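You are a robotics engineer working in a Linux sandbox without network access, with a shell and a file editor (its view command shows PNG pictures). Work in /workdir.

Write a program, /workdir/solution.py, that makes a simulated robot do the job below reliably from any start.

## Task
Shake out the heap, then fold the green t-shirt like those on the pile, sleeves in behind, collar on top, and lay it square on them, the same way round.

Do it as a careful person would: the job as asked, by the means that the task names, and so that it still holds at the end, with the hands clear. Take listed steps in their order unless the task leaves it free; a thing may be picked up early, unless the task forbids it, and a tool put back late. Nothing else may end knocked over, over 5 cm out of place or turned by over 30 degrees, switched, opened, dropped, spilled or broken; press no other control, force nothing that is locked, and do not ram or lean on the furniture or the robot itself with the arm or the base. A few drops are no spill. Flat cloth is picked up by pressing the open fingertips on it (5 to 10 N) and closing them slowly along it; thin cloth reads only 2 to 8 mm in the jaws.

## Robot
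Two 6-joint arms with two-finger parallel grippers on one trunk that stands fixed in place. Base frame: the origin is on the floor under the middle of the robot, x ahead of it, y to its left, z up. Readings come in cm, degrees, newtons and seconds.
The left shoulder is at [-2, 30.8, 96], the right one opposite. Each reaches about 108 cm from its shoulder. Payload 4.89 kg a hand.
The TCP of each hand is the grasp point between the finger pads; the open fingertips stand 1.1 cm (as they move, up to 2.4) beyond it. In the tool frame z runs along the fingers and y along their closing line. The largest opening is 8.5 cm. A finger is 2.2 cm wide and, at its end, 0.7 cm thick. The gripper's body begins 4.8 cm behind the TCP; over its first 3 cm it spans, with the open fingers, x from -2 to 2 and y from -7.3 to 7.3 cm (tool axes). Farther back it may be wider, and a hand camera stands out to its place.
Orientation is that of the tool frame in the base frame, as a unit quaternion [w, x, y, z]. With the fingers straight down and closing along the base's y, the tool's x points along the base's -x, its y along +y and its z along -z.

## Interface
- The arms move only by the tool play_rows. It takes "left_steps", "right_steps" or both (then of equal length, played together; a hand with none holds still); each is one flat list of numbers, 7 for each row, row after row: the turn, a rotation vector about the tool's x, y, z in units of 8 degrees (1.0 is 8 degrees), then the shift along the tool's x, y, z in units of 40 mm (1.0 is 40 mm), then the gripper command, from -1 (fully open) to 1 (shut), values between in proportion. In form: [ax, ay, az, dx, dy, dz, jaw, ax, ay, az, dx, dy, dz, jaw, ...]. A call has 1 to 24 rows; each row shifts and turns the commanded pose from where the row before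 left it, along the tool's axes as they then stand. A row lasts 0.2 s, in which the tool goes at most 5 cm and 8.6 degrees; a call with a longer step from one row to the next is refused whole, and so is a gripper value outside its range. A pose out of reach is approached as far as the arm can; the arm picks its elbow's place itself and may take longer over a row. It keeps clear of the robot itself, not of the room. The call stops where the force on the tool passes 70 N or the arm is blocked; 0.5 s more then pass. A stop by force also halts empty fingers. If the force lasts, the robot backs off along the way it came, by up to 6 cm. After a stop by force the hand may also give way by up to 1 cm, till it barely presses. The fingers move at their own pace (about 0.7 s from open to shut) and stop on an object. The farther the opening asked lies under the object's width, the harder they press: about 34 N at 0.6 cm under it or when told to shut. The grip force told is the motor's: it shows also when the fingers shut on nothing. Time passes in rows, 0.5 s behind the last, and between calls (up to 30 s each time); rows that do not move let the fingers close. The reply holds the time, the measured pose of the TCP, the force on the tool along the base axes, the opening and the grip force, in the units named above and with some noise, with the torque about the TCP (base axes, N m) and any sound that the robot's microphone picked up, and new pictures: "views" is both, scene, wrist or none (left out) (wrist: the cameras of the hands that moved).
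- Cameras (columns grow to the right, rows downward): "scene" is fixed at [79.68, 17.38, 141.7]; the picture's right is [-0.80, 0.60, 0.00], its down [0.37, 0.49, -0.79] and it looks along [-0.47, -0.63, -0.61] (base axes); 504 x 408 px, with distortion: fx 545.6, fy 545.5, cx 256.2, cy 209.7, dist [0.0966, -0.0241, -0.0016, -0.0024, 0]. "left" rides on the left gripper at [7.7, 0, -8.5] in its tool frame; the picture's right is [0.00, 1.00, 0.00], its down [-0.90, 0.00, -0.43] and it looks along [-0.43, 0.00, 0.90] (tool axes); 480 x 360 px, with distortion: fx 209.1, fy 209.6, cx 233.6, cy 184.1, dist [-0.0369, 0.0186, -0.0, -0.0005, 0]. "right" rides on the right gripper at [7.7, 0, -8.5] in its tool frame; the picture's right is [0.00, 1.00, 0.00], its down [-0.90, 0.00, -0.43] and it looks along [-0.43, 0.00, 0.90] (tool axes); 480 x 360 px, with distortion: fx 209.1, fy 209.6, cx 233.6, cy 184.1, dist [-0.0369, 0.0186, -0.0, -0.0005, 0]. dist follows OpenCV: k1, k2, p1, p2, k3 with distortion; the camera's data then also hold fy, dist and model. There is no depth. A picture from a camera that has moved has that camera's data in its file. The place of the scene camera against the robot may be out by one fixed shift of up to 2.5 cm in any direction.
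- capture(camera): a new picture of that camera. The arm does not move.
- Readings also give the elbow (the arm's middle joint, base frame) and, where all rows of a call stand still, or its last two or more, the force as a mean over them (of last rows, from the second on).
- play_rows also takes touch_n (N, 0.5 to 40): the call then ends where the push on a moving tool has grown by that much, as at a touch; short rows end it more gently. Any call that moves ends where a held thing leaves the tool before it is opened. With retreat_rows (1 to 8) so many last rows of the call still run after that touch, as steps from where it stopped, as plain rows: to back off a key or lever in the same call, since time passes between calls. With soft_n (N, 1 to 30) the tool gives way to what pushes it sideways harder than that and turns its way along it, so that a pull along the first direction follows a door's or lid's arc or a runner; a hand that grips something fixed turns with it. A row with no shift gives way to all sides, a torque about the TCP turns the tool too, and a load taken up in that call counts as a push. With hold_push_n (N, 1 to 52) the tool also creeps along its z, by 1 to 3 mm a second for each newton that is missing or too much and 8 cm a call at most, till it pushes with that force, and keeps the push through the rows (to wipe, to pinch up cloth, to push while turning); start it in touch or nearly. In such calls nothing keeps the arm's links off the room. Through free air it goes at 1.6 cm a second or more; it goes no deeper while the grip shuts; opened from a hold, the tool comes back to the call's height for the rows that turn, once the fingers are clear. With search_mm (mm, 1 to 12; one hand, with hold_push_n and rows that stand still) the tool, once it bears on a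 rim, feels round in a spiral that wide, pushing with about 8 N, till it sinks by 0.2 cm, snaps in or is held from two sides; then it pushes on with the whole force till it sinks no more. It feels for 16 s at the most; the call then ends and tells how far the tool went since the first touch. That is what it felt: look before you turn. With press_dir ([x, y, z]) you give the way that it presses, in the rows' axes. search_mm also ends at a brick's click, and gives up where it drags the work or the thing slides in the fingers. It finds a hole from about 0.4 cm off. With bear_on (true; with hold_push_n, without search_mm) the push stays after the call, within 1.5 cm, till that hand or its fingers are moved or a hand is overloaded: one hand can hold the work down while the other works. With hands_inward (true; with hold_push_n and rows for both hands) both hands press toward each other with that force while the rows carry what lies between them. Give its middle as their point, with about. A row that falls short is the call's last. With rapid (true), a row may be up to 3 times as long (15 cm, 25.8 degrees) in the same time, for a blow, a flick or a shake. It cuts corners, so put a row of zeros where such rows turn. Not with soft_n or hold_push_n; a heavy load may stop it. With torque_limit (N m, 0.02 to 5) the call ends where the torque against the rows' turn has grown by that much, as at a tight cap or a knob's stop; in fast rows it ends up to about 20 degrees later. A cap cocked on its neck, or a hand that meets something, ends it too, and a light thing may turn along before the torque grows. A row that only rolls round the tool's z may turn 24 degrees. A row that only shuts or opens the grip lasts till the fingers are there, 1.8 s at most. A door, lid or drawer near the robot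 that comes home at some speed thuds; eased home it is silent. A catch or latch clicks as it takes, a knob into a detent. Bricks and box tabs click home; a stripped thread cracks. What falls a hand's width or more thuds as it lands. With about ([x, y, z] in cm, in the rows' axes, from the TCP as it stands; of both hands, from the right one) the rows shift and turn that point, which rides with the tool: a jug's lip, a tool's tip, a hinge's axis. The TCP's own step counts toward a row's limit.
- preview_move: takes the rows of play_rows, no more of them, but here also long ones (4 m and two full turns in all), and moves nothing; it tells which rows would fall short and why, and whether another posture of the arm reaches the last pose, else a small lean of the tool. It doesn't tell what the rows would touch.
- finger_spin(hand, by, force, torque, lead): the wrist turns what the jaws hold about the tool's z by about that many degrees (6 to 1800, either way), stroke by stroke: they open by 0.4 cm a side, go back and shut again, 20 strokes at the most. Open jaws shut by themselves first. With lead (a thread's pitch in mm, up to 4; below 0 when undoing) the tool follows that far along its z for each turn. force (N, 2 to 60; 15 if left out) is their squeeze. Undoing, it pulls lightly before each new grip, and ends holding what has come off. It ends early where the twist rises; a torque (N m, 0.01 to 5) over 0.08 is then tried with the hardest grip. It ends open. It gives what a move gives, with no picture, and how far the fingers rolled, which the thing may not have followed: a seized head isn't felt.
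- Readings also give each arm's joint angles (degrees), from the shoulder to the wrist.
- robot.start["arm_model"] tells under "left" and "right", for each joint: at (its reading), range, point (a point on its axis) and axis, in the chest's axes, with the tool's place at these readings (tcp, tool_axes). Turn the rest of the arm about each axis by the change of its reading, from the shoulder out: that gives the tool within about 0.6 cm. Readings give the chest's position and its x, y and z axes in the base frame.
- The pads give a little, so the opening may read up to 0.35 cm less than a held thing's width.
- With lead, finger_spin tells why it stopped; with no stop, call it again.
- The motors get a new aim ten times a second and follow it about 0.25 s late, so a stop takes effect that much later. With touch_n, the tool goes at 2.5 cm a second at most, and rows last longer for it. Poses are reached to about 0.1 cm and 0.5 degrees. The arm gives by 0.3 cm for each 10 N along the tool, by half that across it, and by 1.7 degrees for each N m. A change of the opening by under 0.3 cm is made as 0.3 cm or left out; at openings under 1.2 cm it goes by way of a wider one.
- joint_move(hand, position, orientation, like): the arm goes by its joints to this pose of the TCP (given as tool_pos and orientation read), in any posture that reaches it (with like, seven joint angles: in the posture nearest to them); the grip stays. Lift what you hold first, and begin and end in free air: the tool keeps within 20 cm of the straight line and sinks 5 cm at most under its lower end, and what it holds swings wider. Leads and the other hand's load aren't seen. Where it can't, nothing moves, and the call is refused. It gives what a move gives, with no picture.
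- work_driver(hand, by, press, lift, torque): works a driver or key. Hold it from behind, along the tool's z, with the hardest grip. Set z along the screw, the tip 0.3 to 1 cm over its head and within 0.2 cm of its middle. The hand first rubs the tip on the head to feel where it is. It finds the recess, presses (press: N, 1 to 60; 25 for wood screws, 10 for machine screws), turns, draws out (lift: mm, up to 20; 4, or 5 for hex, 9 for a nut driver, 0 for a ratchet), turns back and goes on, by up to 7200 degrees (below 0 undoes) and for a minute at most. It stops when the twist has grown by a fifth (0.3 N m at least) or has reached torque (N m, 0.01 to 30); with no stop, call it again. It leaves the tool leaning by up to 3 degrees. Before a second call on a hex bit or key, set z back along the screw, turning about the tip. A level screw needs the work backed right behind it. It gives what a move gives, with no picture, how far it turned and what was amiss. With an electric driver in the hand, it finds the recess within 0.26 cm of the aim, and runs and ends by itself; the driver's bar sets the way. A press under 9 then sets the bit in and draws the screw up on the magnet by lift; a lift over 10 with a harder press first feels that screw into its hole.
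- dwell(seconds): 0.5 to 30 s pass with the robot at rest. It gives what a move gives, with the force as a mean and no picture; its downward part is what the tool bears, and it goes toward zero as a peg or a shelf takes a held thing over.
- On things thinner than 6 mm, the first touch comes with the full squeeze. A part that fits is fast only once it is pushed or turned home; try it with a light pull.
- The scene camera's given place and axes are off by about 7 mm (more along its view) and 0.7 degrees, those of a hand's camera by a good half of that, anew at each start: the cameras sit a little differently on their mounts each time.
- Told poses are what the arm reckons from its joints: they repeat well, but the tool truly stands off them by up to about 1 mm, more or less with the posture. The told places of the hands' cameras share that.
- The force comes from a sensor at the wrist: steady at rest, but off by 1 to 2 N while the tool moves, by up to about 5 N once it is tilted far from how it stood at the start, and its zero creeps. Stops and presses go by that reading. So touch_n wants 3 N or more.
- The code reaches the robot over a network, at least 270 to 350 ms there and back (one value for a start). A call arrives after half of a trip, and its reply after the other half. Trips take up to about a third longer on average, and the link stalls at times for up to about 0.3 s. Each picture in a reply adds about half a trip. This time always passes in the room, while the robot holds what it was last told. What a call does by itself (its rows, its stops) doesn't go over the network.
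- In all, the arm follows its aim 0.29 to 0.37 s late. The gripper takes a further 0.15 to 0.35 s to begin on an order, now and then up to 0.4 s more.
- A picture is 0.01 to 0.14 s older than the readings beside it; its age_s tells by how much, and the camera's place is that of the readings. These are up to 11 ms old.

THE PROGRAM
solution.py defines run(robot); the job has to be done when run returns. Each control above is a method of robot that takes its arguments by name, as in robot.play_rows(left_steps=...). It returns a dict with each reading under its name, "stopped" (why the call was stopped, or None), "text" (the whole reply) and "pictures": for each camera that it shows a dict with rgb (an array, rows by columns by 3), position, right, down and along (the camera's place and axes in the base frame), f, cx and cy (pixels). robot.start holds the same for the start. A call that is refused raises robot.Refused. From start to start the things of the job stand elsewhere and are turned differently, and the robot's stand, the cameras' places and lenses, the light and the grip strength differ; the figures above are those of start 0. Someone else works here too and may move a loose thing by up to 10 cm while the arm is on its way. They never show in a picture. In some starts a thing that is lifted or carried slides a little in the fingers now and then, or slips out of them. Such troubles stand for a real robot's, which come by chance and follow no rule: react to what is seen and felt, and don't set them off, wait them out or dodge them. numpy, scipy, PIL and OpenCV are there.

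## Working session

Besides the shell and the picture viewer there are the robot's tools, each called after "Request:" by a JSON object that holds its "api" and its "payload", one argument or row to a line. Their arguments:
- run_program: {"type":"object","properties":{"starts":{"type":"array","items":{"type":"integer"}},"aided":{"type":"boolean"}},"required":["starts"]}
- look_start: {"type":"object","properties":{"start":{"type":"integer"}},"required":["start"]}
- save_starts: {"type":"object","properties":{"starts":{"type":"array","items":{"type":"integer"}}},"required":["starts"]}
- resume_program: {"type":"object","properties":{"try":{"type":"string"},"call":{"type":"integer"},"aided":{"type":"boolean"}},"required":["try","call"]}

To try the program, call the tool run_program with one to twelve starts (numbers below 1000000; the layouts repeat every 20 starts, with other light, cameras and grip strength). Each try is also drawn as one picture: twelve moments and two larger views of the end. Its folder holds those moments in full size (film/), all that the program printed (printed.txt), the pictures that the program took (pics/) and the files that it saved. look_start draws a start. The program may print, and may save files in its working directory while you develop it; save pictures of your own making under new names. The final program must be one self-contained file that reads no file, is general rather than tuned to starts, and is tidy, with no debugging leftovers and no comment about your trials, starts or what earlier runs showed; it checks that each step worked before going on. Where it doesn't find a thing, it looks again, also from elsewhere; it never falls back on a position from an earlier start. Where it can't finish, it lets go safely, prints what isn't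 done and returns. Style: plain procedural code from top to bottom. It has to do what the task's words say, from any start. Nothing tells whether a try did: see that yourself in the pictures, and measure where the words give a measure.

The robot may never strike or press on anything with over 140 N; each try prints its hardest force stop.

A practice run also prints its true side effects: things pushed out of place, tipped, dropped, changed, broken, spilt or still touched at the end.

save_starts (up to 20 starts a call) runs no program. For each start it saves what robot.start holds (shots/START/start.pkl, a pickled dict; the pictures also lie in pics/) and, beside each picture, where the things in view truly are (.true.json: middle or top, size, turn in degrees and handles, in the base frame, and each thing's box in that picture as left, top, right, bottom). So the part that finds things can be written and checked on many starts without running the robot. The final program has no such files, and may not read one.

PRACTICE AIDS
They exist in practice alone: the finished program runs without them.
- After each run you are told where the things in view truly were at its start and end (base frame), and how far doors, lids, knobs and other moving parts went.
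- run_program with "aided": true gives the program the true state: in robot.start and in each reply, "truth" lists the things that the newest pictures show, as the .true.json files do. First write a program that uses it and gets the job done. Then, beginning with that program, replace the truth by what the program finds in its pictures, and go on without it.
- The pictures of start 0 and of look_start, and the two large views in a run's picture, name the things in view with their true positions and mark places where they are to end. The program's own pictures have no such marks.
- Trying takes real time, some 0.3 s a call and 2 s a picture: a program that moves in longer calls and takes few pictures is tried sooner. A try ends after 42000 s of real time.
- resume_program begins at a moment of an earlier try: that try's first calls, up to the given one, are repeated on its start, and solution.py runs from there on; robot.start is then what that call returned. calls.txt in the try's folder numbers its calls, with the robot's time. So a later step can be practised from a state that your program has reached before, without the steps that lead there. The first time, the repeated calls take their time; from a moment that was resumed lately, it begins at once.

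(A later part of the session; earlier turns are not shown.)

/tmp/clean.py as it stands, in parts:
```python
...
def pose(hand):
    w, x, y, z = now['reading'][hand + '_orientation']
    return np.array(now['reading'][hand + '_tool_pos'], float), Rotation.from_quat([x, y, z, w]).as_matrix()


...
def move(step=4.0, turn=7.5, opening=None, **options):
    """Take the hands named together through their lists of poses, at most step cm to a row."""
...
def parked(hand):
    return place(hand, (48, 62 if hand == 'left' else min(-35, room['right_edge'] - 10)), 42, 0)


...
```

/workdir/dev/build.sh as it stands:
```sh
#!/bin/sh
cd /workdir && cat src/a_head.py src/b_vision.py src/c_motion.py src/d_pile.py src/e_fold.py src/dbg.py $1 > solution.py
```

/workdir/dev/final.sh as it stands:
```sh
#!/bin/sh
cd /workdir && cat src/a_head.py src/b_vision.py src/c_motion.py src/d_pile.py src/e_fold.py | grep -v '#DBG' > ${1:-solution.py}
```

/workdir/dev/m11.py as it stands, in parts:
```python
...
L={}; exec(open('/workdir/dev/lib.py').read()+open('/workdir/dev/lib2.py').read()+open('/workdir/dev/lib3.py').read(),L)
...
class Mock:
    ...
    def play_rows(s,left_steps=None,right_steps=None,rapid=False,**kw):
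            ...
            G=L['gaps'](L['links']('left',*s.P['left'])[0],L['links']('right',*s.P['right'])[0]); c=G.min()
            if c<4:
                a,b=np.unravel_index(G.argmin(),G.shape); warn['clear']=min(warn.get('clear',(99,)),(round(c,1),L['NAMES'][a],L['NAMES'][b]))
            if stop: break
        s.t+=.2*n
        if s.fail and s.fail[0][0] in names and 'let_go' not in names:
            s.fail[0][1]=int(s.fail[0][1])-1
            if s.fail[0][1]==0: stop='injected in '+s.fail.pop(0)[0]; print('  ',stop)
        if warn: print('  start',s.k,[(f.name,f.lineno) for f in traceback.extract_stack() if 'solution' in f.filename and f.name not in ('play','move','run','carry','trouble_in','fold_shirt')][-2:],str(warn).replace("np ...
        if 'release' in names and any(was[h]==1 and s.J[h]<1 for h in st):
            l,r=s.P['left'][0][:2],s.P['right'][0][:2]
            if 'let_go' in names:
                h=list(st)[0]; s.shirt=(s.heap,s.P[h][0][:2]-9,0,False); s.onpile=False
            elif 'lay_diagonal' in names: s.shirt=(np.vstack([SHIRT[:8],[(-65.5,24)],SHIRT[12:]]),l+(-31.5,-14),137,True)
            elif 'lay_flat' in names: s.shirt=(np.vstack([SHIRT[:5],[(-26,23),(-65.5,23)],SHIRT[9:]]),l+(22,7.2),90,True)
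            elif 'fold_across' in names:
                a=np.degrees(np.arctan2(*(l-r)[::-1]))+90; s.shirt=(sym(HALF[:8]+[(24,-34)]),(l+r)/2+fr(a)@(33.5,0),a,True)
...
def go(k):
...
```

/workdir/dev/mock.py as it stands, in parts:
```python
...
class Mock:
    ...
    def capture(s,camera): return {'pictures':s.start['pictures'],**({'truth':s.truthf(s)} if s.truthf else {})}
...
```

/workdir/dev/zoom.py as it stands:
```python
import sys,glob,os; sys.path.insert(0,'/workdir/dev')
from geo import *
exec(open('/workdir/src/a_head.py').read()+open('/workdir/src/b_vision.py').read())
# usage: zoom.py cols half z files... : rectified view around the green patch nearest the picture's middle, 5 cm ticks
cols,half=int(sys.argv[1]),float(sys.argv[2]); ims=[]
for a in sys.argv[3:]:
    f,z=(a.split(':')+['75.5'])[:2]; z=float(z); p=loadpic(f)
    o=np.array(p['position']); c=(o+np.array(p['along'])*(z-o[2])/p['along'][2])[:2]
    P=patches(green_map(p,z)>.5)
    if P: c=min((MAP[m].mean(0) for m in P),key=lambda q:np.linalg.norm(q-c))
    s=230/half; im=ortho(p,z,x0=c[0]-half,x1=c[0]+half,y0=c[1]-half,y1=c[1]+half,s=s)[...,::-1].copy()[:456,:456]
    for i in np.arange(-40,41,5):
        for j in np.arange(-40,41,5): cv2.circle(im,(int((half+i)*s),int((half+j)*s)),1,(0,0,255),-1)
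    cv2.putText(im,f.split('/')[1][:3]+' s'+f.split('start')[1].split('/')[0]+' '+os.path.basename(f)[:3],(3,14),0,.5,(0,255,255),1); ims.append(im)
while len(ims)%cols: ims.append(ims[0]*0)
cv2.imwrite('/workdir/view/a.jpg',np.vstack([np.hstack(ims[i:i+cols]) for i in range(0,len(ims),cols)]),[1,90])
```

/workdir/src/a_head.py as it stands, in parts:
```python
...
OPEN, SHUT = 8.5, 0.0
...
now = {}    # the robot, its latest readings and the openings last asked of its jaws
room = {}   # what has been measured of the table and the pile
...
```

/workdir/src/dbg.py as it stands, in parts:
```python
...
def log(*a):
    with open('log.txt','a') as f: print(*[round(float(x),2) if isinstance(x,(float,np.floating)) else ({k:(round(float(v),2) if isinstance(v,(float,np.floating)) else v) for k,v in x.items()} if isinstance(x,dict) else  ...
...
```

View /workdir/runs/027_start1103/film.png

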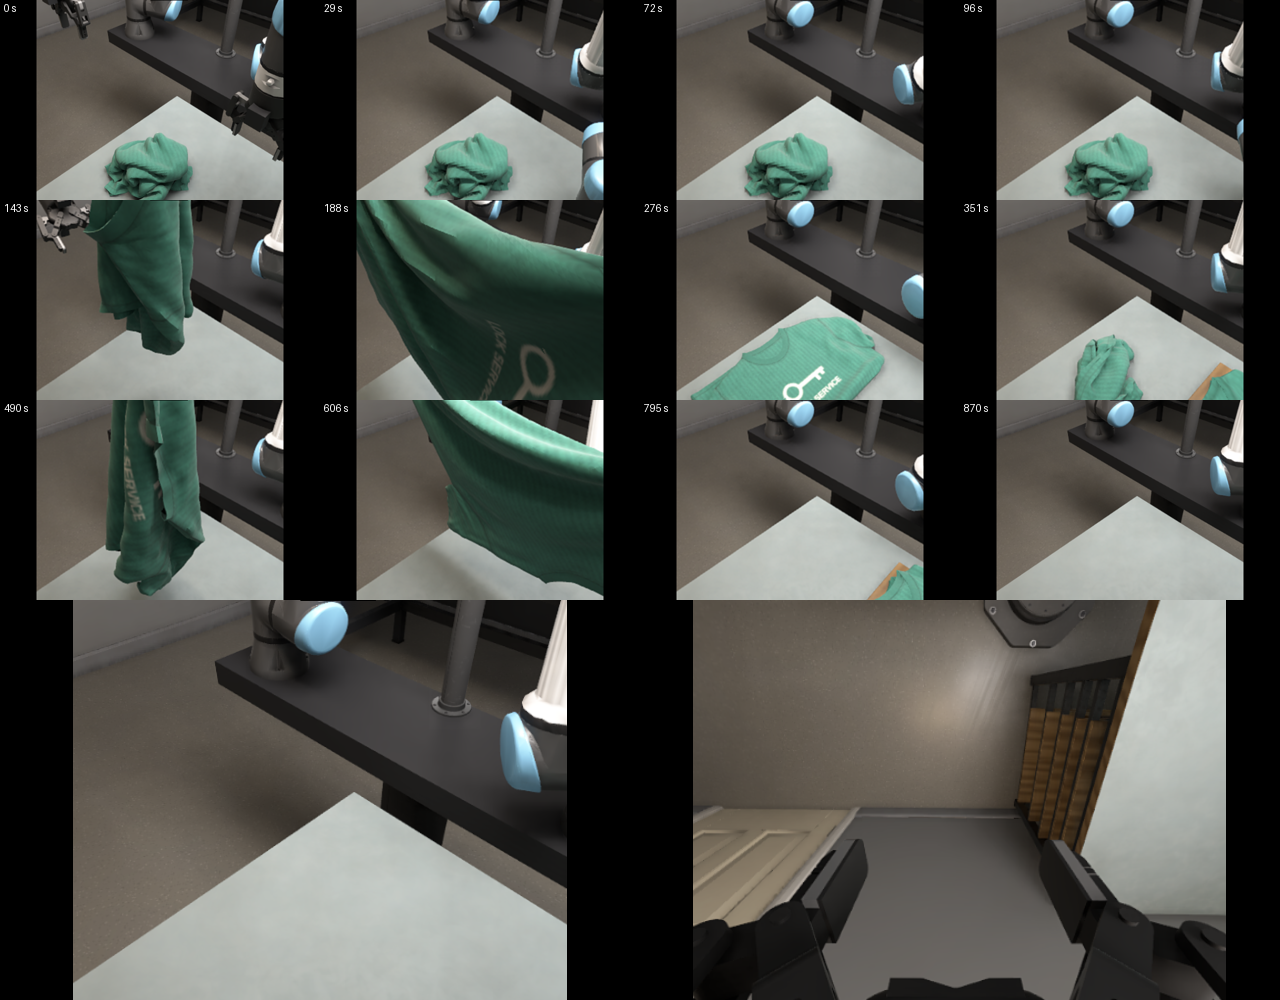

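```bash
cd /workdir && cat > dev/stk2.py <<'E'
import sys,glob,os,json
top=[]
for d in sys.argv[1:]:
    fs=[f for f in sorted(glob.glob(d+'/pics/*_left.json')) if 'true' not in f]
    top.append(fs[-1][:-4]+'png:80.5')
os.system('python3 dev/zoom.py 4 24 '+' '.join(top))
E
python3 dev/stk2.py runs/027_*; python3 dev/v10.py runs/027_*; sed -n 84,118p runs/027_start1103/calls.txt | cut -c1-260
```

```text
027_start1103  near [-0.2 -0.2 -0.  -0.2  0. ] far [ 1.   1.7  1.8  1.7  1.7] fold [-0.2 -0.7 -0.7] top [-0.2  0.   1. ] neck [-0.1 -1.1] pile w 27.3
027_start1125  near [ 1.2  1.5  1.   0.7  0.5] far [-0.5 -0.   0.  -0.5 -0.3] fold [ 0.2  0.2  1. ] top [ 0.2  0.1  0.7] neck [-0.3 -1. ] pile w 26.8
027_start1146  near [ 0.2  0.7  0.7  0.3 -0. ] far [-0.3 -0.3  0.3  0.5  0.7] fold [ 0.  -0.7 -0.7] top [ 0.  -0.   0.8] neck [-0.4 -0.2] pile w 27.0
027_start1169  near [ 0.2  0.7  0.5  0.2 -0. ] far [-0.5  0.5  0.5  0.2  0.2] fold [ 0.3  0.   0.2] top [ 0.2 -0.2  0.5] neck [-0.3 -0.7] pile w 27.0
027_start1190  near [-0.5 -0.5 -0.2 -0.5 -0.7] far [ 0.7  1.2  1.2  0.7  1. ] fold [ 0.2 -0.5  0.2] top [ 0.5  0.5  1.5] neck [ 0.2 -0.5] pile w 26.3
027_start1216  near [ 0.   0.2  0.  -0.2 -0.5] far [-0.   0.   0.5  0.5  0.2] fold [ 0.  -0.5 -0.7] top [ 0.7  0.   1. ] neck [-0.5  0.1] pile w 26.8
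027_start1238  near [ 0.7  1.   0.5  0.2 -0. ] far [ 0.5  0.7  0.8  1.   0.7] fold [-0.5 -0.7 -0.2] top [ 0.5 -0.5  0.3] neck [-0.6 -0.4] pile w 27.3
027_start1253  near [ 0.8  0.8  0.5  0.2 -0. ] far [-0.7  0.5  1.   1.   1.2] fold [ 0.5 -0.2 -0.8] top [ 0.  -0.5  0.2] neck [-0.3 -0. ] pile w 27.1
027_start1271  near [-0.5  0.2  0.   0.  -0.5] far [ 0.7  1.7  1.5  0.8  0.5] fold [-0.  -0.8  0. ] top [ 0.7 -0.7  1.8] neck [ 0.5 -0.5] pile w 27.5
027_start1282  near [ 0.2  0.5  0.2 -0.2 -0.5] far [-0.7  0.2  0.3  0.2  0.3] fold [ 0.   0.2  1.5] top [ 0.2  0.   0.8] neck [-0.6  0.9] pile w 27.0
027_start1308  near [ 0.2  0.5  0.5  0.5  0.2] far [-0.1  0.5  0.3  0.2  0. ] fold [-0.2 -0.7 -0.7] top [ 0.2  0.2  1.5] neck [-0.4 -1.2] pile w 27.0
027_start1321  near [ 0.   0.7  0.5  0.  -0.5] far [ 0.5  1.1  0.8  0.5  0.4] fold [-0.3 -0.5  1.3] top [ 0.2 -0.1  0.5] neck [-0.8  0.9] pile w 27.3
mean           near [ 0.2  0.5  0.4  0.1 -0.2] far [ 0.   0.7  0.7  0.6  0.6] fold [ 0.  -0.4  0. ] top [ 0.3 -0.1  0.9] neck [-0.3 -0.3]
sd             near [ 0.5  0.5  0.3  0.3  0.4] far [ 0.6  0.6  0.5  0.5  0.5] fold [ 0.3  0.4  0.8] top [ 0.3  0.3  0.5] neck [ 0.3  0.7]
max            near [ 1.2  1.5  1.   0.7  0.5] far [ 1.   1.7  1.8  1.7  1.7] fold [ 0.5  0.2  1.5] top [ 0.7  0.5  1.8] neck [ 0.5  0.9]
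pile [ 13.7  13.5  13.8  14.   14.   13.8  13.5  13.6  13.9  13.9  17.2  17.5  17.1  16.4  16.8  16.2]
84 258.2 s play_rows
85 260.7 s play_rows
86 264.1 s play_rows
87 264.6 s capture
88 270.8 s play_rows
89 271.3 s capture
90 276.0 s play_rows
91 280.9 s play_rows
92 286.9 s play_rows
93 289.7 s play_rows
94 293.5 s play_rows
95 293.9 s capture
96 297.9 s play_rows
97 302.4 s play_rows
98 306.6 s play_rows
99 310.1 s play_rows
100 315.3 s play_rows
101 317.2 s play_rows
102 319.6 s play_rows
103 325.3 s play_rows
104 331.2 s play_rows
105 334.3 s play_rows
106 337.1 s play_rows
107 339.2 s play_rows
108 344.0 s play_rows
109 347.4 s play_rows
110 347.8 s capture
111 351.3 s play_rows
112 351.7 s capture
113 356.6 s play_rows
114 360.6 s play_rows
115 366.4 s play_rows
116 369.4 s play_rows
117 372.9 s play_rows
118 373.3 s capture
```

View /workdir/view/a.jpg

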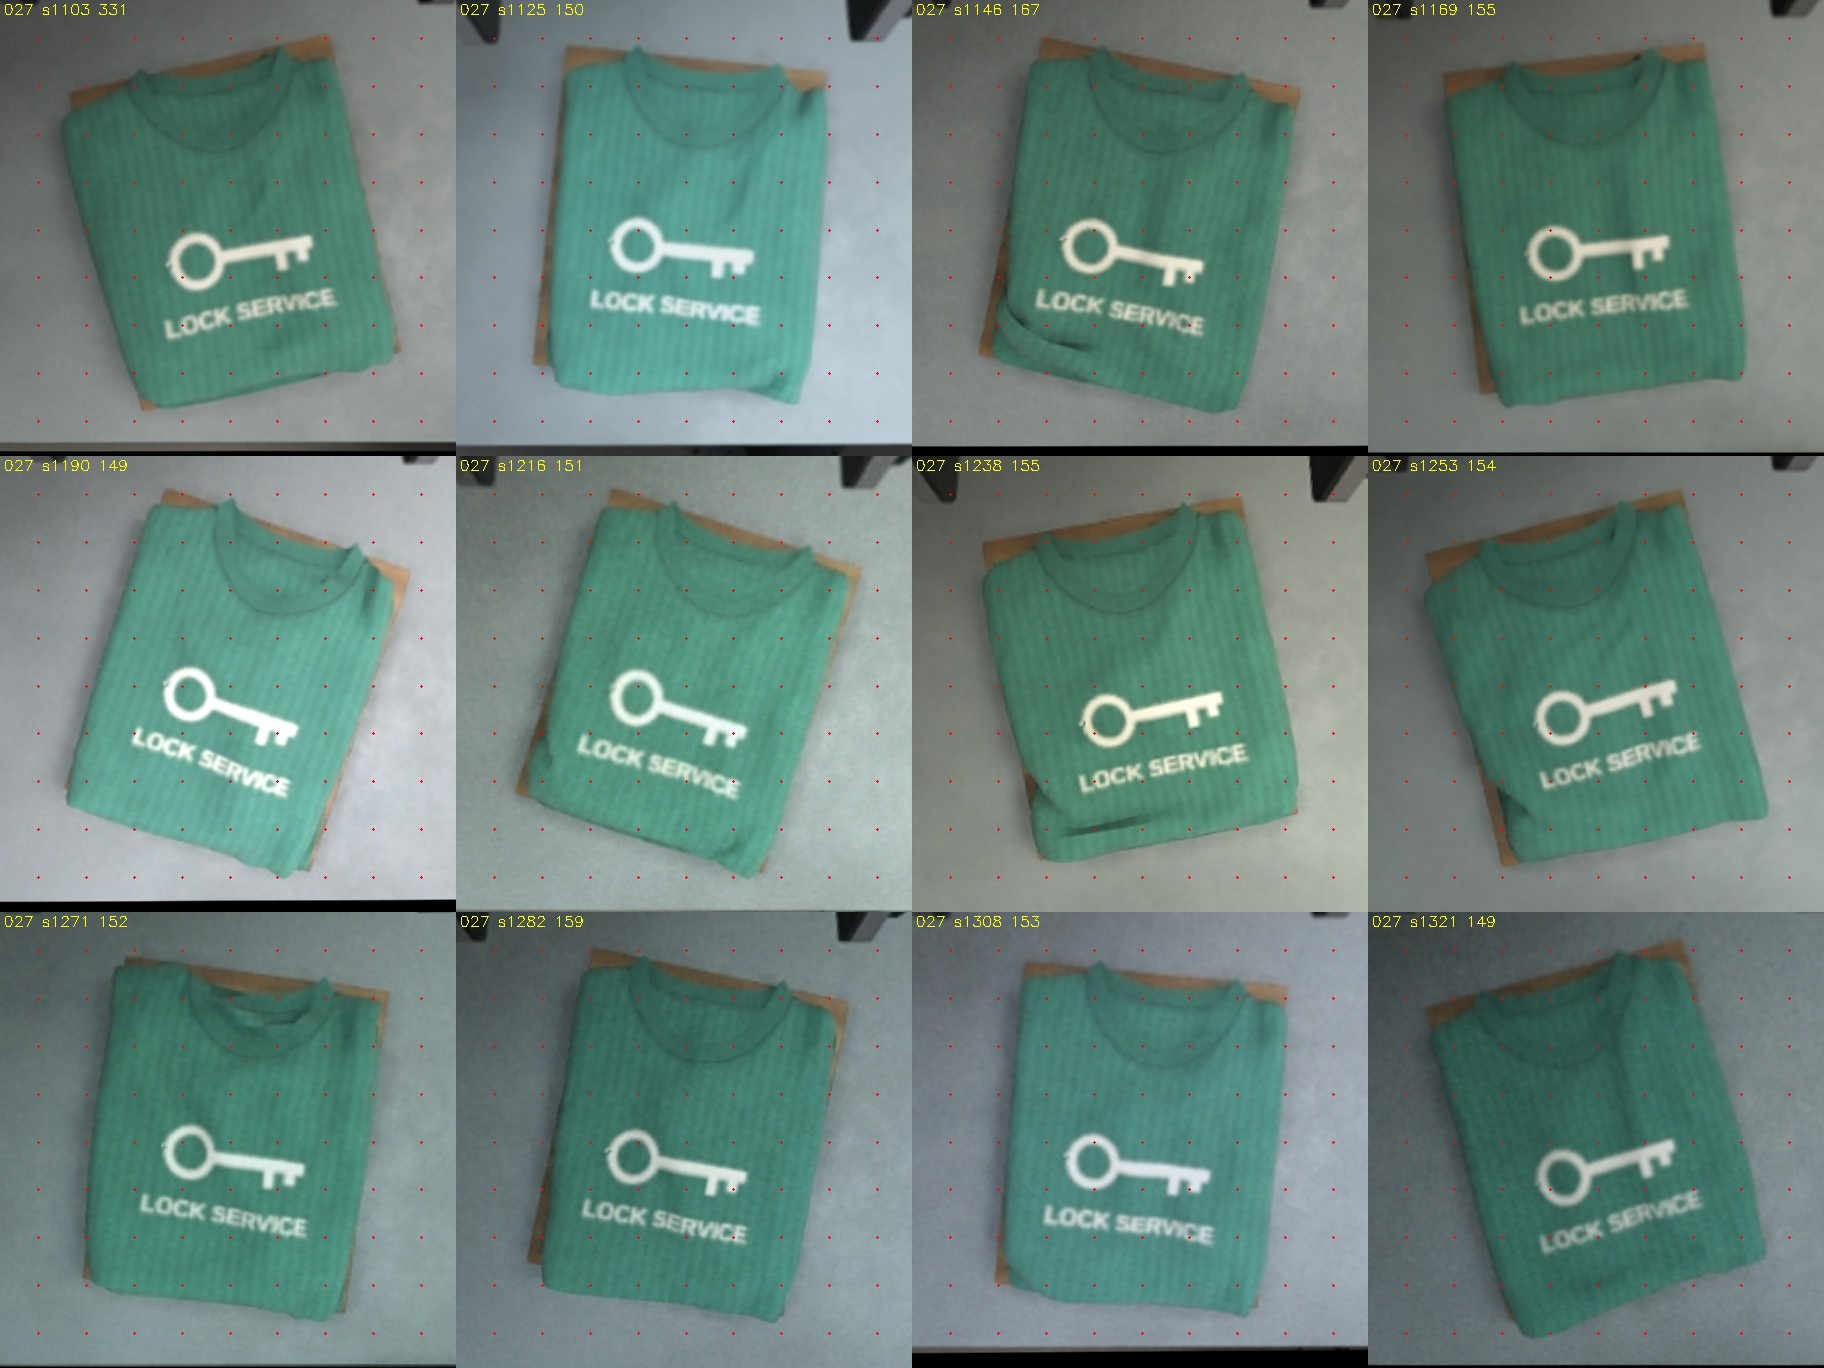

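```bash
cd /workdir && ls runs/027_start1103/pics/*.png | xargs -n1 basename | tr '\n' ' '; cat dev/stage.py; python3 dev/stage.py runs/027_start1103; sed -n 228,262p runs/027_start1103/calls.txt | tr '\n' ';'; cat dev/kin.py dev/lib3.py
```

```text
000_left.png 000_right.png 000_scene.png 002_left.png 003_right.png 006_left.png 007_right.png 019_left.png 030_left.png 039_left.png 051_left.png 054_left.png 056_left.png 067_right.png 070_right.png 072_right.png 083_left.png 098_left.png 116_left.png 118_left.png 126_left.png 143_left.png 146_left.png 153_left.png 155_left.png 157_left.png 166_right.png 168_right.png 170_right.png 180_left.png 190_left.png 192_left.png 194_left.png 196_left.png 205_right.png 207_right.png 209_right.png 219_left.png 226_left.png 228_left.png 230_left.png 232_left.png 241_right.png 243_right.png 245_right.png 255_left.png 269_left.png 288_left.png 290_left.png 296_left.png 312_left.png 318_left.png 325_left.png 331_left.png import sys,glob,os,json,numpy as np
# prints the left-camera downward looks of a run with their positions
for d in sys.argv[1:]:
    out=[]
    for f in sorted(glob.glob(d+'/pics/*.json')):
        if 'true' in f: continue
        p=json.load(open(f)); b=os.path.basename(f)[:-5]
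        out.append(b[:5] if 'scene' in b or 'right' in b else f"{b[:3]}({p['position'][0]:.0f},{p['position'][1]:.0f},{p['position'][2]-74:.0f})")
    print(d,' '.join(out[7:]))
runs/027_start1103 019(49,80,54) 030(48,68,54) 039(66,62,54) 051(44,92,54) 054(56,20,64) 056(68,26,40) 067_r 070_r 072_r 083(54,36,58) 098(59,39,66) 116(53,17,56) 118(43,94,54) 126(44,60,54) 143(57,21,64) 146(44,61,54) 153(44,92,54) 155(58,23,64) 157(76,28,40) 166_r 168_r 170_r 180(54,36,58) 190(57,21,64) 192(43,94,54) 194(52,20,64) 196(74,28,40) 205_r 207_r 209_r 219(54,36,58) 226(54,36,64) 228(43,94,54) 230(62,30,64) 232(39,10,40) 241_r 243_r 245_r 255(54,36,58) 269(59,39,66) 288(53,17,56) 290(43,94,54) 296(44,60,54) 312(45,61,56) 318(51,35,54) 325(48,59,54) 331(49,80,54)
228 682.2 s play_rows;229 684.9 s play_rows;230 689.4 s play_rows;231 695.3 s play_rows;232 696.7 s play_rows;233 698.6 s dwell;234 704.8 s play_rows;235 706.5 s play_rows;236 708.2 s play_rows;237 710.4 s play_rows;238 716.4 s play_rows;239 718.8 s play_rows;240 722.7 s play_rows;241 723.1 s capture;242 728.5 s play_rows;243 728.9 s capture;244 733.6 s play_rows;245 737.6 s play_rows;246 743.7 s play_rows;247 746.6 s play_rows;248 750.2 s play_rows;249 750.7 s capture;250 754.7 s play_rows;251 759.2 s play_rows;252 764.4 s play_rows;253 767.9 s play_rows;254 773.5 s play_rows;255 775.5 s dwell;256 779.7 s play_rows;257 781.4 s play_rows;258 785.7 s play_rows;259 787.4 s play_rows;260 789.5 s play_rows;261 794.9 s play_rows;262 798.7 s play_rows;import numpy as np
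BASE={'left':np.array([6.,42,96]),'right':np.array([6.,-42,96])}
def stretch(h,p,R):
    """distance shoulder -> first wrist joint, and sine of the second wrist angle"""
    a=R[:,2]; W=np.asarray(p,float)-24.2*a-BASE[h]; s=-1 if h=='left' else 1
    r=np.hypot(W[0],W[1]); th=np.arctan2(W[1],W[0])-s*np.arcsin(min(1,13.3/r))
    e=np.array([np.cos(th),np.sin(th),0]); n=np.array([-e[1],e[0],0])
    u=np.cross(a,n); sn=np.linalg.norm(u); u/=sn
    Q=W-10*u
    return np.hypot(Q@e,Q[2]),sn

NAMES=['base','shoulder','upper','elbow','fore','w1','w2','hand','fingers','knuckles','camera']
RAD=np.array([6,6,5,5.5,3.8,4,4,4.2,1.5,2,2.5])
def links(h,p,R):
    s=-1 if h=='left' else 1; a=R[:,2]; B=BASE[h]; W=p-24.2*a-B; r=max(np.hypot(W[0],W[1]),13.4)
    th=np.arctan2(W[1],W[0])-s*np.arcsin(13.3/r); e=np.array([np.cos(th),np.sin(th),0]); n=np.array([-e[1],e[0],0]); up=np.array([0,0,1.])
    u=np.cross(a,n); u/=np.linalg.norm(u); Q=W-10*u-s*13.3*n; d=np.linalg.norm(Q)
    el=np.arctan2(Q[2],Q@e)+np.arccos(np.clip((42.5**2+d*d-39.2**2)/(85*d),-1,1)); E=42.5*(e*np.cos(el)+up*np.sin(el)); n=n*s; T=p-B
    seg=[(-10*up,2*up),(3.8*n,15.8*n),(13.8*n,E+13.8*n),(E+2.7*n,E+14.7*n),(E+.7*n,Q+.7*n),(Q-1.3*n,Q+12.7*n),(W-11*u,W+u),(W-2*a,W+17*a),(T-5*a,T+a),
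         (T-7*a-4.5*R[:,1],T-7*a+4.5*R[:,1]),(T-8.5*a+7.7*R[:,0],T-12*a+3*R[:,0])]
    return B+np.array(seg),d
def gaps(A,B,n=9):
    t=np.linspace(0,1,n)[None,:,None]
    P=A[:,:1]+(A[:,1:]-A[:,:1])*t
    d=B[:,1]-B[:,0]; k=np.clip(((P[:,:,None]-B[:,0])*d).sum(-1)/(d*d).sum(-1),0,1)
    return np.linalg.norm(P[:,:,None]-B[:,0]-k[...,None]*d,axis=-1).min(1)-RAD[:,None]-RAD[None]

def clearance(a,b): return gaps(links('left',*a)[0],links('right',*b)[0]).min()
def vec(deg): return np.array([np.cos(np.radians(deg)),np.sin(np.radians(deg))])
def lean_of(R): return np.degrees(np.arccos(-R[2,2]))
def lay_check(pc,pa,sep=24.6,PZ=78.8):
    e=vec(pa); n=vec(pa+90); out=[]
    for t,z in ((21,40),(0,21),(-17,4)):
        P={h:way(h,pc+e*t+n*s*sep/2,PZ+z,pa+90) for h,s in (('left',1),('right',-1))}
        out.append((sum(strain(h,p,R[None])[0] for h,(p,R) in P.items()),clearance(P['left'],P['right']),lean_of(P['left'][1]),lean_of(P['right'][1])))
    return np.array(out)
def rot(deg): a=np.radians(deg); return np.array([[np.cos(a),-np.sin(a)],[np.sin(a),np.cos(a)]])
def push_plan(c0,a0,c1,a1,slant=25):
    turn=a1-a0; d=rot(-(a0+turn/2))@(c1-c0)
    side=min((90,-90,180),key=lambda s:abs(wrap(ang(d)-s))-(20 if s!=180 else 0)); m=vec(side); half=15.5 if side!=180 else 19
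    off=np.clip(wrap(ang(d)-side),-slant,slant); u=vec(side+off); L=max(d@u if abs(off)<slant else d@m/(u@m),1)
    turn=np.clip(turn,-2*L,2*L); t=vec(side+90)
    shift=np.clip(-half*np.tan(np.radians(off))-240*np.radians(turn)/L/(u@m),-(34.5-half-6),34.5-half-6)
    tip=-m*(half+.7)+t*shift; path=[]; c=np.array(c0,float); N=int(L//3)+1
    path.append((c+rot(a0)@(tip-m*3),a0+side)); path.append((c+rot(a0)@tip,a0+side))
    for i in range(N):
        c=c+rot(a0+turn*(i+.5)/N)@u*L/N; a=a0+turn*(i+1)/N; path.append((c+rot(a)@tip,a+side))
    return path
def push(c0,a0,c1,a1,slant=25,lean=10,z=TZ+1.7):
    path=push_plan(c0,a0,c1,a1,slant); y0=wrap(path[0][1],60,180)-path[0][1]
    def P(xy,a,z): return P3(xy,z),tilt(ori(a+y0),vec(a),lean)
    move(left=[way('left',path[0][0],100,path[0][1]+y0),P(*path[0],z+9),P(*path[0],z)],jaw=-1)
    move(left=[P(*q,z) for q in path[1:]],step=1.6); show('pushed')
    xy,a=path[-1]; move(left=[P(xy-vec(a)*3,a,z+1),P(xy-vec(a)*4,a,z+12),way('left',xy-vec(a)*3,102,a+y0)])
def see_pile(c):
    move(left=way('left',c,112,0,(-1,0),15),jaw=-1,views='wrist'); return pile_truth()
```

```bash
cd /workdir && cat > solution.py <<'E'
def run(robot):
    print(robot.start['stopped']); print(robot.start['text'])
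    for c in ('scene','left','right'): robot.capture(camera=c)
E
```

```text
(no output)
```

Request:
{"api": "resume_program", "payload": {
  "try": "027_start1103",
  "call": 100
}}

```text
start 1103: the program ran to its end; ended at 317 s after 3 calls; force stops 0; side effects: pile board was pushed out of place; crew tee is still touched; picture: runs/028_start1103/film.png
truly, at the start (base frame, cm): green t-shirt middle [56.8, 19.2, 78.1], its own corners (two of the hem, then the upper outer ends) [[68.8, 13.9, 74.3], [54.3, 17.6, 74.2], [69.8, 25.0, 74.1], [61.9, 9.7, 74.1]], the middle of its top edge [45.8, 26.8, 74.8], 13% lying open; folded green t-shirt middle [49.7, 80.0, 77.8], turned -77.0 degrees
truly, at the end (base frame, cm): green t-shirt middle [38.1, 52.4, 117.3], its own corners (two of the hem, then the upper outer ends) [[40.6, 39.2, 94.2], [39.2, 39.8, 129.1], [34.4, 48.4, 114.7], [40.4, 49.1, 87.6]], the middle of its top edge [41.3, 36.0, 122.5], 8% lying open
stopped in row 21 (left hand): the arm was blocked (arm near the other arm); the commanded pose is now the measured one
t: 315.3
left_tool_pos: [36.16, 65.17, 136.28]
left_orientation: [0.09, 0.662, 0.738, -0.095]
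left_wrist_force: [-1.2, 0.4, -0.6]
left_moment: [-0.08, -0.14, 0.0]
left_finger_gap: 0.63
left_grasp_force: 24.6
left_joint angles: [-62.8, -1.7, 0.0, 54.9, 40.0, 82.9, -147.6]
left_elbow: [6.0, 40.58, 138.48]
right_tool_pos: [39.2, 37.75, 133.38]
right_orientation: [-0.333, 0.706, -0.611, -0.131]
right_wrist_force: [-1.5, 0.8, -0.2]
right_moment: [-0.08, -0.09, -0.21]
right_finger_gap: 0.63
right_grasp_force: 22.9
right_joint angles: [55.6, 35.9, 0.0, 32.6, 109.4, 80.0, -38.8]
right_elbow: [19.51, -21.0, 130.42]
left joints allow a turn about the tool's z of: [20.0, -320.0]
right joints allow a turn about the tool's z of: [80.0, -130.0]
chest position: [-0.08, 0.04, 96.02]
chest axes: [[1.0, 0.0006, 0.0007], [-0.0006, 1.0, -0.0003], [-0.0007, 0.0003, 1.0]]
stops so far: 1
stopped in row 21 (left hand): the arm was blocked (arm near the other arm); the commanded pose is now the measured one
```

```bash
cd /workdir && dev/final.sh && cmp solution.py old/clean_027.py; ls -d runs/028*; cat runs/028*/printed.txt; ls runs/028*/pics
```

```text
runs/028_start1103
stopped in row 21 (left hand): the arm was blocked (arm near the other arm); the commanded pose is now the measured one
t: 315.3
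left_tool_pos: [36.16, 65.17, 136.28]
left_orientation: [0.09, 0.662, 0.738, -0.095]
left_wrist_force: [-1.2, 0.4, -0.6]
left_moment: [-0.08, -0.14, 0.0]
left_finger_gap: 0.63
left_grasp_force: 24.6
left_joint angles: [-62.8, -1.7, 0.0, 54.9, 40.0, 82.9, -147.6]
left_elbow: [6.0, 40.58, 138.48]
right_tool_pos: [39.2, 37.75, 133.38]
right_orientation: [-0.333, 0.706, -0.611, -0.131]
right_wrist_force: [-1.5, 0.8, -0.2]
right_moment: [-0.08, -0.09, -0.21]
right_finger_gap: 0.63
right_grasp_force: 22.9
right_joint angles: [55.6, 35.9, 0.0, 32.6, 109.4, 80.0, -38.8]
right_elbow: [19.51, -21.0, 130.42]
left joints allow a turn about the tool's z of: [20.0, -320.0]
right joints allow a turn about the tool's z of: [80.0, -130.0]
chest position: [-0.08, 0.04, 96.02]
chest axes: [[1.0, 0.0006, 0.0007], [-0.0006, 1.0, -0.0003], [-0.0007, 0.0003, 1.0]]
stops so far: 1
stopped in row 21 (left hand): the arm was blocked (arm near the other arm); the commanded pose is now the measured one
134_scene.json
134_scene.png
135_left.json
135_left.png
136_right.json
136_right.png
```

```bash
cd /workdir && cmp solution.py old/clean_027.py; cat > dev/c1.py <<'E'
import sys; sys.path.insert(0,'/workdir/dev')
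from m11 import *
def P(p,q): return np.array(p),Rot.from_quat([*q[1:],q[0]]).as_matrix()
l=P([36.16,65.17,136.28],[0.09,0.662,0.738,-0.095]); r=P([39.2,37.75,133.38],[-0.333,0.706,-0.611,-0.131])
A,B=L['links']('left',*l)[0],L['links']('right',*r)[0]; G=L['gaps'](A,B)
np.set_printoptions(precision=1,suppress=True,linewidth=200)
for i in np.argsort(G.ravel())[:6]: a,b=np.unravel_index(i,G.shape); print(L['NAMES'][a],L['NAMES'][b],G[a,b].round(1))
for n,a,b in zip(L['NAMES'],A,B): print(n,a.ravel(),b.ravel())
E
python3 dev/c1.py; grep -h "near the other\|blocked" runs/*/log.txt runs/*/printed.txt | cut -c1-330 | sort | uniq | head -30
```

```text
elbow knuckles 7.4
upper knuckles 8.8
elbow hand 9.1
upper hand 10.5
elbow camera 11.8
elbow w2 12.4
base [ 6. 42. 86.  6. 42. 98.] [  6. -42.  86.   6. -42.  98.]
shoulder [ 9.4 40.3 96.  20.1 34.8 96. ] [  2.9 -39.9  96.   -7.1 -33.1  96. ]
upper [ 18.3  35.7  96.   17.7  34.6 138.5] [ -5.4 -34.2  96.    8.7 -13.6 130.4]
elbow [  7.8  39.6 138.5  18.5  34.2 138.5] [ 17.8 -19.8 130.4   7.9 -13.1 130.4]
fore [  6.   40.6 138.5  20.3  68.5 161.9] [ 19.5 -21.  130.4  40.    9.2 144.8]
w1 [ 18.6  69.4 161.9  31.   63.1 161.9] [ 41.6   8.  144.8  30.1  15.9 144.8]
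w2 [ 31.1  61.9 162.2  36.4  72.3 159.4] [ 29.2  15.6 144.2  34.3  23.1 152. ]
hand [ 36.   72.  161.6  36.1  67.  143.2] [ 33.4  21.2 152.9  37.6  33.2 138.7]
fingers [ 36.1  66.5 141.1  36.2  64.9 135.3] [ 38.1  34.6 137.1  39.4  38.4 132.6]
knuckles [ 31.6  66.5 143.1  40.6  67.5 142.9] [ 41.9  33.5 140.   33.4  33.2 137.2]
camera [ 35.3  74.8 142.5  35.8  71.2 147.1] [ 39.   26.4 135.1  37.2  27.9 140.5]
  stopped: stopped in row 1 (left hand): the arm was blocked (arm near the other arm); the commanded pose is now the measured one
  stopped: stopped in row 10 (left hand): the arm was blocked (arm near the other arm); the commanded pose is now the measured one
  stopped: stopped in row 2 (left hand): the arm was blocked (arm near the other arm); the commanded pose is now the measured one
  stopped: stopped in row 24 (left hand): the arm was blocked (arm near the other arm); the commanded pose is now the measured one
stopped in row 21 (left hand): the arm was blocked (arm near the other arm); the commanded pose is now the measured one
```

```bash
cd /workdir && grep -l preview dev/*.py; cat > dev/e15.py <<'E'

def rows_of(paths):
    steps={}
    for hand,path in paths.items():
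        position,orientation=pose(hand); rows=[]
        for p,R in path:
            turn=Rotation.from_matrix(orientation.T@R).as_rotvec(degrees=True)
            rows+=[*turn/8,*orientation.T@(p-position)/4,1]; position,orientation=p,R
        steps[hand+'_steps']=[float(v) for v in rows]
    return steps
def run(robot):
    now.update(robot=robot, reading=robot.start, left=SHUT, right=SHUT)
    for name,dl,dr in (('both -x',(-1,0,0),(-1,0,0)),('right -x',(0,0,0),(-1,0,0)),('left +z',(0,0,1),(0,0,0)),('right +y',(0,0,0),(0,1,0))):
        r=robot.preview_move(**rows_of({h:[(pose(h)[0]+k*np.array(d)*.7,pose(h)[1]) for k in range(1,25)] for h,d in (('left',dl),('right',dr))}))
        print(name,{k:v for k,v in r.items() if k!='pictures'})
E
dev/build.sh dev/e15.py
```

```text
(no output)
```

Request:
{"api": "resume_program", "payload": {
  "try": "027_start1103",
  "call": 100
}}

```text
start 1103: the program ran to its end; ended at 317 s after 4 calls; force stops 0; side effects: pile board was pushed out of place; crew tee is still touched; picture: runs/029_start1103/film.png
truly, at the start (base frame, cm): green t-shirt middle [56.8, 19.2, 78.1], its own corners (two of the hem, then the upper outer ends) [[68.8, 13.9, 74.3], [54.3, 17.6, 74.2], [69.8, 25.0, 74.1], [61.9, 9.7, 74.1]], the middle of its top edge [45.8, 26.8, 74.8], 13% lying open; folded green t-shirt middle [49.7, 80.0, 77.8], turned -77.0 degrees
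truly, at the end (base frame, cm): green t-shirt middle [38.1, 52.5, 117.3], its own corners (two of the hem, then the upper outer ends) [[41.1, 39.3, 94.2], [39.2, 39.8, 129.1], [34.5, 48.4, 114.7], [40.7, 49.2, 87.6]], the middle of its top edge [41.0, 36.0, 122.5], 8% lying open
both -x {'stopped': None, 'text': 'right hand would fall short: row 6, 7, 8, 9 (row 6: the arm would meet the other arm; short by 0.6 cm and 0.0 degrees; no clear posture reaches the last pose from here)', 'right hand would fall short': 'row 6, 7, 8, 9 (row 6: the arm would meet the other arm; short by 0.6 cm and 0.0 degrees; no clear posture reaches the last pose from here)'}
right -x {'stopped': None, 'text': 'right hand would fall short: row 6, 7, 8, 9, 10, 11, 12, 13, 14, 15, 16, 17, 18, 19, 20, 21, 22, 23, 24 (row 6: the arm would meet the other arm; short by 0.7 cm and 0.0 degrees; no clear posture reaches the last pose from here)', 'right hand would fall short': 'row 6, 7, 8, 9, 10, 11, 12, 13, 14, 15, 16, 17, 18, 19, 20, 21, 22, 23, 24 (row 6: the arm would meet the other arm; short by 0.7 cm and 0.0 degrees; no clear posture reaches the last pose from here)'}
left +z {'stopped': None, 'text': 'left hand would fall short: row 15, 16, 17, 18, 19, 20, 21, 22, 23, 24 (row 15: joint 3 at its end (1 is at the shoulder); short by 0.6 cm and 0.0 degrees; no clear posture reaches the last pose from here)', 'left hand would fall short': 'row 15, 16, 17, 18, 19, 20, 21, 22, 23, 24 (row 15: joint 3 at its end (1 is at the shoulder); short by 0.6 cm and 0.0 degrees; no clear posture reaches the last pose from here)'}
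right +y {'stopped': None, 'text': 'right hand would fall short: row 8, 9, 10, 11, 12, 13, 14, 15, 16, 17, 18, 19, 20, 21, 22, 23, 24 (row 8: joint 3 at its end (1 is at the shoulder); short by 0.9 cm and 0.0 degrees; no clear posture reaches the last pose from here)', 'right hand would fall short': 'row 8, 9, 10, 11, 12, 13, 14, 15, 16, 17, 18, 19, 20, 21, 22, 23, 24 (row 8: joint 3 at its end (1 is at the shoulder); short by 0.9 cm and 0.0 degrees; no clear posture reaches the last pose from here)'}
```

```bash
cd /workdir && dev/final.sh
```

```text
(no output)
```

```bash
cd /workdir && cat > dev/c2.py <<'E'
# collect the tightest two-arm pose of each call in the mock
import sys,io,contextlib; sys.path.insert(0,'/workdir/dev')
import m11; from m11 import *
os.makedirs('/tmp/c2',exist_ok=True); os.chdir('/tmp/c2')
out={}; G0=L['gaps']; L0=L['links']; cur={}
def links(h,p,R): cur[h]=(p.copy(),R.copy()); return L0(h,p,R)
def gaps(A,B):
    G=G0(A,B); c=G.min()
    if c<9:
        st=[(f.name,f.lineno) for f in traceback.extract_stack() if 'solution' in f.filename and f.name not in ('play','move','run','carry','trouble_in','fold_shirt','outcome')]
        key=(cur['k'],st[0])
        if key not in out or c<out[key]['c']:
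            a,b=np.unravel_index(G.argmin(),G.shape); out[key]=dict(c=c,pair=(L['NAMES'][a],L['NAMES'][b]),left=cur['left'],right=cur['right'])
    return G
L['links'],L['gaps']=links,gaps
for k in map(int,sys.argv[1:]):
    cur['k']=k; open('log.txt','w')
    with contextlib.redirect_stdout(io.StringIO()): go(k)
P=[]
for key,v in out.items():
    A=L0('left',*v['left'])[0]; p,R=v['right']
    g=np.array([G0(A,L0('right',p+e*.3,R)[0]).min()-G0(A,L0('right',p-e*.3,R)[0]).min() for e in np.eye(3)])/.6
    gl=np.array([G0(L0('left',v['left'][0]+e*.3,v['left'][1])[0],L0('right',p,R)[0]).min()-v['c'] for e in np.eye(3)])/.3
    P.append((f"{key[0]} {key[1][0]}:{key[1][1]} {v['pair']} {v['c']:.1f}",*[np.round(x,4).tolist() for x in (*v['left'],p,R,g/np.linalg.norm(g))],round(float(np.linalg.norm(g)),2)))
open('/tmp/poses.py','w').write('\nPOSES='+repr(P)+'\n'); print(len(P)); print(*[p[0] for p in P],sep='\n')
E
dev/build.sh; python3 dev/c2.py 0 2 3 8 10 11 13 16 19 | tail -80; dev/final.sh
```

```text
40
0 fold_across:884 ('elbow', 'hand') 6.7
0 fold_across:892 ('camera', 'upper') 3.8
0 fold_across:897 ('camera', 'upper') 4.1
0 return_pile:1060 ('w2', 'shoulder') 4.4
2 fold_across:884 ('elbow', 'hand') 2.0
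2 fold_across:889 ('elbow', 'hand') 7.6
2 fold_across:892 ('hand', 'elbow') 3.4
2 fold_across:897 ('hand', 'elbow') 3.9
3 fold_across:884 ('upper', 'w2') 0.9
3 fold_across:889 ('upper', 'w2') 5.5
3 fold_sides:958 ('elbow', 'knuckles') 5.2
3 fold_sides:961 ('elbow', 'knuckles') 7.2
3 fold_sides:963 ('shoulder', 'w2') 3.0
3 fold_sides:965 ('shoulder', 'w2') 3.0
8 fold_across:884 ('upper', 'hand') 2.9
8 fold_across:889 ('upper', 'hand') 6.4
8 fold_across:892 ('knuckles', 'elbow') 6.1
8 fold_across:897 ('knuckles', 'elbow') 7.6
8 fold_sides:963 ('shoulder', 'knuckles') 8.2
8 fold_sides:965 ('shoulder', 'knuckles') 7.3
10 fold_across:884 ('upper', 'hand') 2.9
10 fold_across:889 ('upper', 'hand') 6.6
10 fold_across:892 ('knuckles', 'elbow') 6.7
10 fold_across:897 ('knuckles', 'upper') 8.1
11 fold_across:884 ('upper', 'w2') 2.7
11 fold_across:889 ('upper', 'hand') 5.8
11 fold_sides:958 ('elbow', 'knuckles') 8.1
11 fold_sides:963 ('shoulder', 'knuckles') 3.3
11 fold_sides:965 ('shoulder', 'knuckles') 2.0
13 fold_across:884 ('elbow', 'hand') 5.5
13 fold_across:892 ('hand', 'elbow') 3.2
13 fold_across:897 ('hand', 'elbow') 3.6
16 fold_across:884 ('elbow', 'hand') 1.0
16 fold_across:889 ('elbow', 'hand') 6.4
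16 fold_across:892 ('knuckles', 'elbow') 5.2
16 fold_across:897 ('knuckles', 'elbow') 3.9
19 fold_across:884 ('upper', 'hand') 3.7
19 fold_across:889 ('upper', 'hand') 7.9
19 fold_across:892 ('knuckles', 'upper') 7.3
19 fold_across:897 ('knuckles', 'upper') 7.2
```

```bash
cd /workdir && cat > dev/e16.py <<'E'

def rows_of(paths):
    steps={}
    for hand,path in paths.items():
        position,orientation=pose(hand); rows=[]
        for p,R in path:
            turn=Rotation.from_matrix(orientation.T@R).as_rotvec(degrees=True)
            rows+=[*turn/8,*orientation.T@(p-position)/4,1]; position,orientation=p,R
        steps[hand+'_steps']=[float(v) for v in rows]
    return steps
def run(robot):
    now.update(robot=robot, reading=robot.start, left=OPEN, right=OPEN)
    room.update(table=74.0, walls=np.array([195.0, 200.0]), right_edge=-25.0)
    move(left=[parked('left')],right=[parked('right')])
    for name,pl,Rl,pr,Rr,g,n in POSES:
        pl,Rl,pr,Rr,g=map(np.array,(pl,Rl,pr,Rr,g))
        mid=lambda h,p,R:((pose(h)[0]+p)/2,pose(h)[1]@Rotation.from_rotvec(Rotation.from_matrix(pose(h)[1].T@R).as_rotvec()/2).as_matrix())
        offs=4-.6*np.arange(21)
        r=robot.preview_move(**rows_of({'left':[mid('left',pl,Rl)]+[(pl,Rl)]*23,'right':[pose('right'),mid('right',pr+20*g,Rr),(pr+10*g,Rr)]+[(pr+o*g,Rr) for o in offs]}))
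        log(name,'|',n,'|',r['text'])
E
cat dev/e16.py /tmp/poses.py > /tmp/e16.py; dev/build.sh /tmp/e16.py
```

```text
(no output)
```

Request:
{"api": "resume_program", "payload": {
  "try": "027_start1125",
  "call": 1
}}

```text
start 1125: the program ran to its end; ended at 18 s after 41 calls; force stops 0; side effects: none; picture: runs/030_start1125/film.png
truly, at the start (base frame, cm): green t-shirt middle [55.5, -36.8, 78.1], its own corners (two of the hem, then the upper outer ends) [[68.7, -36.5, 74.3], [54.0, -39.3, 74.2], [64.9, -26.0, 74.2], [64.2, -43.2, 74.1]], the middle of its top edge [42.4, -34.6, 74.8], 13% lying open; folded green t-shirt middle [49.9, 24.9, 77.8], turned -97.0 degrees; folded green t-shirt middle [50.2, 25.2, 75.9], turned -99.0 degrees; shirt board middle [50.4, 25.0, 74.4], turned -98.0 degrees
truly, at the end (base frame, cm): green t-shirt middle [55.5, -36.8, 78.1], its own corners (two of the hem, then the upper outer ends) [[68.7, -36.5, 74.3], [54.0, -39.3, 74.2], [64.9, -26.0, 74.2], [64.2, -43.2, 74.1]], the middle of its top edge [42.4, -34.6, 74.8], 13% lying open
```

```bash
cd /workdir && dev/final.sh; cat runs/030*/log.txt | sed -E 's/(row [0-9]+)(, [0-9]+)+, ([0-9]+) /\1-\3 /g; s/hand would fall short//g; s/short by[^)]*//g' | cut -c1-250
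```

```text
0 fold_across:884 ('elbow', 'hand') 6.7 | 1.0 | right : row 18-24 (row 18: the arm would meet the other arm; )
0 fold_across:892 ('camera', 'upper') 3.8 | 0.33 | right : row 13-24 (row 13: the arm would meet the other arm; )
0 fold_across:897 ('camera', 'upper') 4.1 | 0.36 | right : row 14-24 (row 14: the arm would meet the other arm; )
0 return_pile:1060 ('w2', 'shoulder') 4.4 | 0.19 | every row is in reach
2 fold_across:884 ('elbow', 'hand') 2.0 | 1.0 | right : row 8-24 (row 8: the arm would meet the other arm; )
2 fold_across:889 ('elbow', 'hand') 7.6 | 1.0 | right : row 17-24 (row 17: the arm would meet the other arm; )
2 fold_across:892 ('hand', 'elbow') 3.4 | 0.77 | right : row 11-24 (row 11: the arm would meet the other arm; )
2 fold_across:897 ('hand', 'elbow') 3.9 | 0.73 | right : row 12-24 (row 12: the arm would meet the other arm; )
3 fold_across:884 ('upper', 'w2') 0.9 | 0.91 | right : row 13-24 (row 13: the arm would meet the other arm; )
3 fold_across:889 ('upper', 'w2') 5.5 | 0.92 | right : row 19-24 (row 19: the arm would meet the other arm; )
3 fold_sides:958 ('elbow', 'knuckles') 5.2 | 1.0 | right : row 11-24 (row 11: the arm would meet the other arm; )
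3 fold_sides:961 ('elbow', 'knuckles') 7.2 | 1.0 | right : row 14-24 (row 14: the arm would meet the other arm; )
3 fold_sides:963 ('shoulder', 'w2') 3.0 | 0.93 | right : row 11-24 (row 11: the arm would meet the other arm; )
3 fold_sides:965 ('shoulder', 'w2') 3.0 | 0.93 | right : row 11-24 (row 11: the arm would meet the other arm; )
8 fold_across:884 ('upper', 'hand') 2.9 | 1.0 | right : row 11-24 (row 11: the arm would meet the other arm; )
8 fold_across:889 ('upper', 'hand') 6.4 | 1.0 | right : row 21-24 (row 21: the arm would meet the other arm; )
8 fold_across:892 ('knuckles', 'elbow') 6.1 | 0.96 | right : row 12-24 (row 12: the arm would meet the other arm; )
8 fold_across:897 ('knuckles', 'elbow') 7.6 | 0.96 | right : row 15-24 (row 15: the arm would meet the other arm; )
8 fold_sides:963 ('shoulder', 'knuckles') 8.2 | 1.0 | right : row 23, 24 (row 23: the arm would meet the other arm; )
8 fold_sides:965 ('shoulder', 'knuckles') 7.3 | 1.0 | right : row 22-24 (row 22: the arm would meet the other arm; )
10 fold_across:884 ('upper', 'hand') 2.9 | 1.0 | right : row 11-24 (row 11: the arm would meet the other arm; )
10 fold_across:889 ('upper', 'hand') 6.6 | 1.0 | right : row 20-24 (row 20: the arm would meet the other arm; )
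10 fold_across:892 ('knuckles', 'elbow') 6.7 | 0.98 | right : row 13-24 (row 13: the arm would meet the other arm; )
10 fold_across:897 ('knuckles', 'upper') 8.1 | 0.85 | right : row 16-24 (row 16: the arm would meet the other arm; )
11 fold_across:884 ('upper', 'w2') 2.7 | 0.91 | right : row 15-24 (row 15: the arm would meet the other arm; )
11 fold_across:889 ('upper', 'hand') 5.8 | 1.0 | right : row 20-24 (row 20: the arm would meet the other arm; )
11 fold_sides:958 ('elbow', 'knuckles') 8.1 | 1.0 | right : row 3-24 (row 3: joint 3 at its end (1 is at the shoulder); )
11 fold_sides:963 ('shoulder', 'knuckles') 3.3 | 1.0 | right : row 13-24 (row 13: the arm would meet the other arm; )
11 fold_sides:965 ('shoulder', 'knuckles') 2.0 | 1.0 | right : row 12-24 (row 12: the arm would meet the other arm; )
13 fold_across:884 ('elbow', 'hand') 5.5 | 1.0 | right : row 17-24 (row 17: the arm would meet the other arm; )
13 fold_across:892 ('hand', 'elbow') 3.2 | 0.77 | right : row 10-24 (row 10: the arm would meet the other arm; )
13 fold_across:897 ('hand', 'elbow') 3.6 | 0.83 | right : row 11-24 (row 11: the arm would meet the other arm; )
16 fold_across:884 ('elbow', 'hand') 1.0 | 1.0 | right : row 6-24 (row 6: the arm would meet the other arm; )
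16 fold_across:889 ('elbow', 'hand') 6.4 | 1.0 | right : row 14-24 (row 14: the arm would meet the other arm; )
16 fold_across:892 ('knuckles', 'elbow') 5.2 | 1.12 | right : row 12-24 (row 12: the arm would meet the other arm; )
16 fold_across:897 ('knuckles', 'elbow') 3.9 | 1.43 | right : row 10-24 (row 10: the arm would meet the other arm; )
19 fold_across:884 ('upper', 'hand') 3.7 | 1.0 | right : row 12-24 (row 12: the arm would meet the other arm; )
19 fold_across:889 ('upper', 'hand') 7.9 | 1.0 | right : row 22-24 (row 22: the arm would meet the other arm; )
19 fold_across:892 ('knuckles', 'upper') 7.3 | 0.74 | right : row 16-24 (row 16: the arm would meet the other arm; )
19 fold_across:897 ('knuckles', 'upper') 7.2 | 0.78 | right : row 16-24 (row 16: the arm would meet the other arm; )
```

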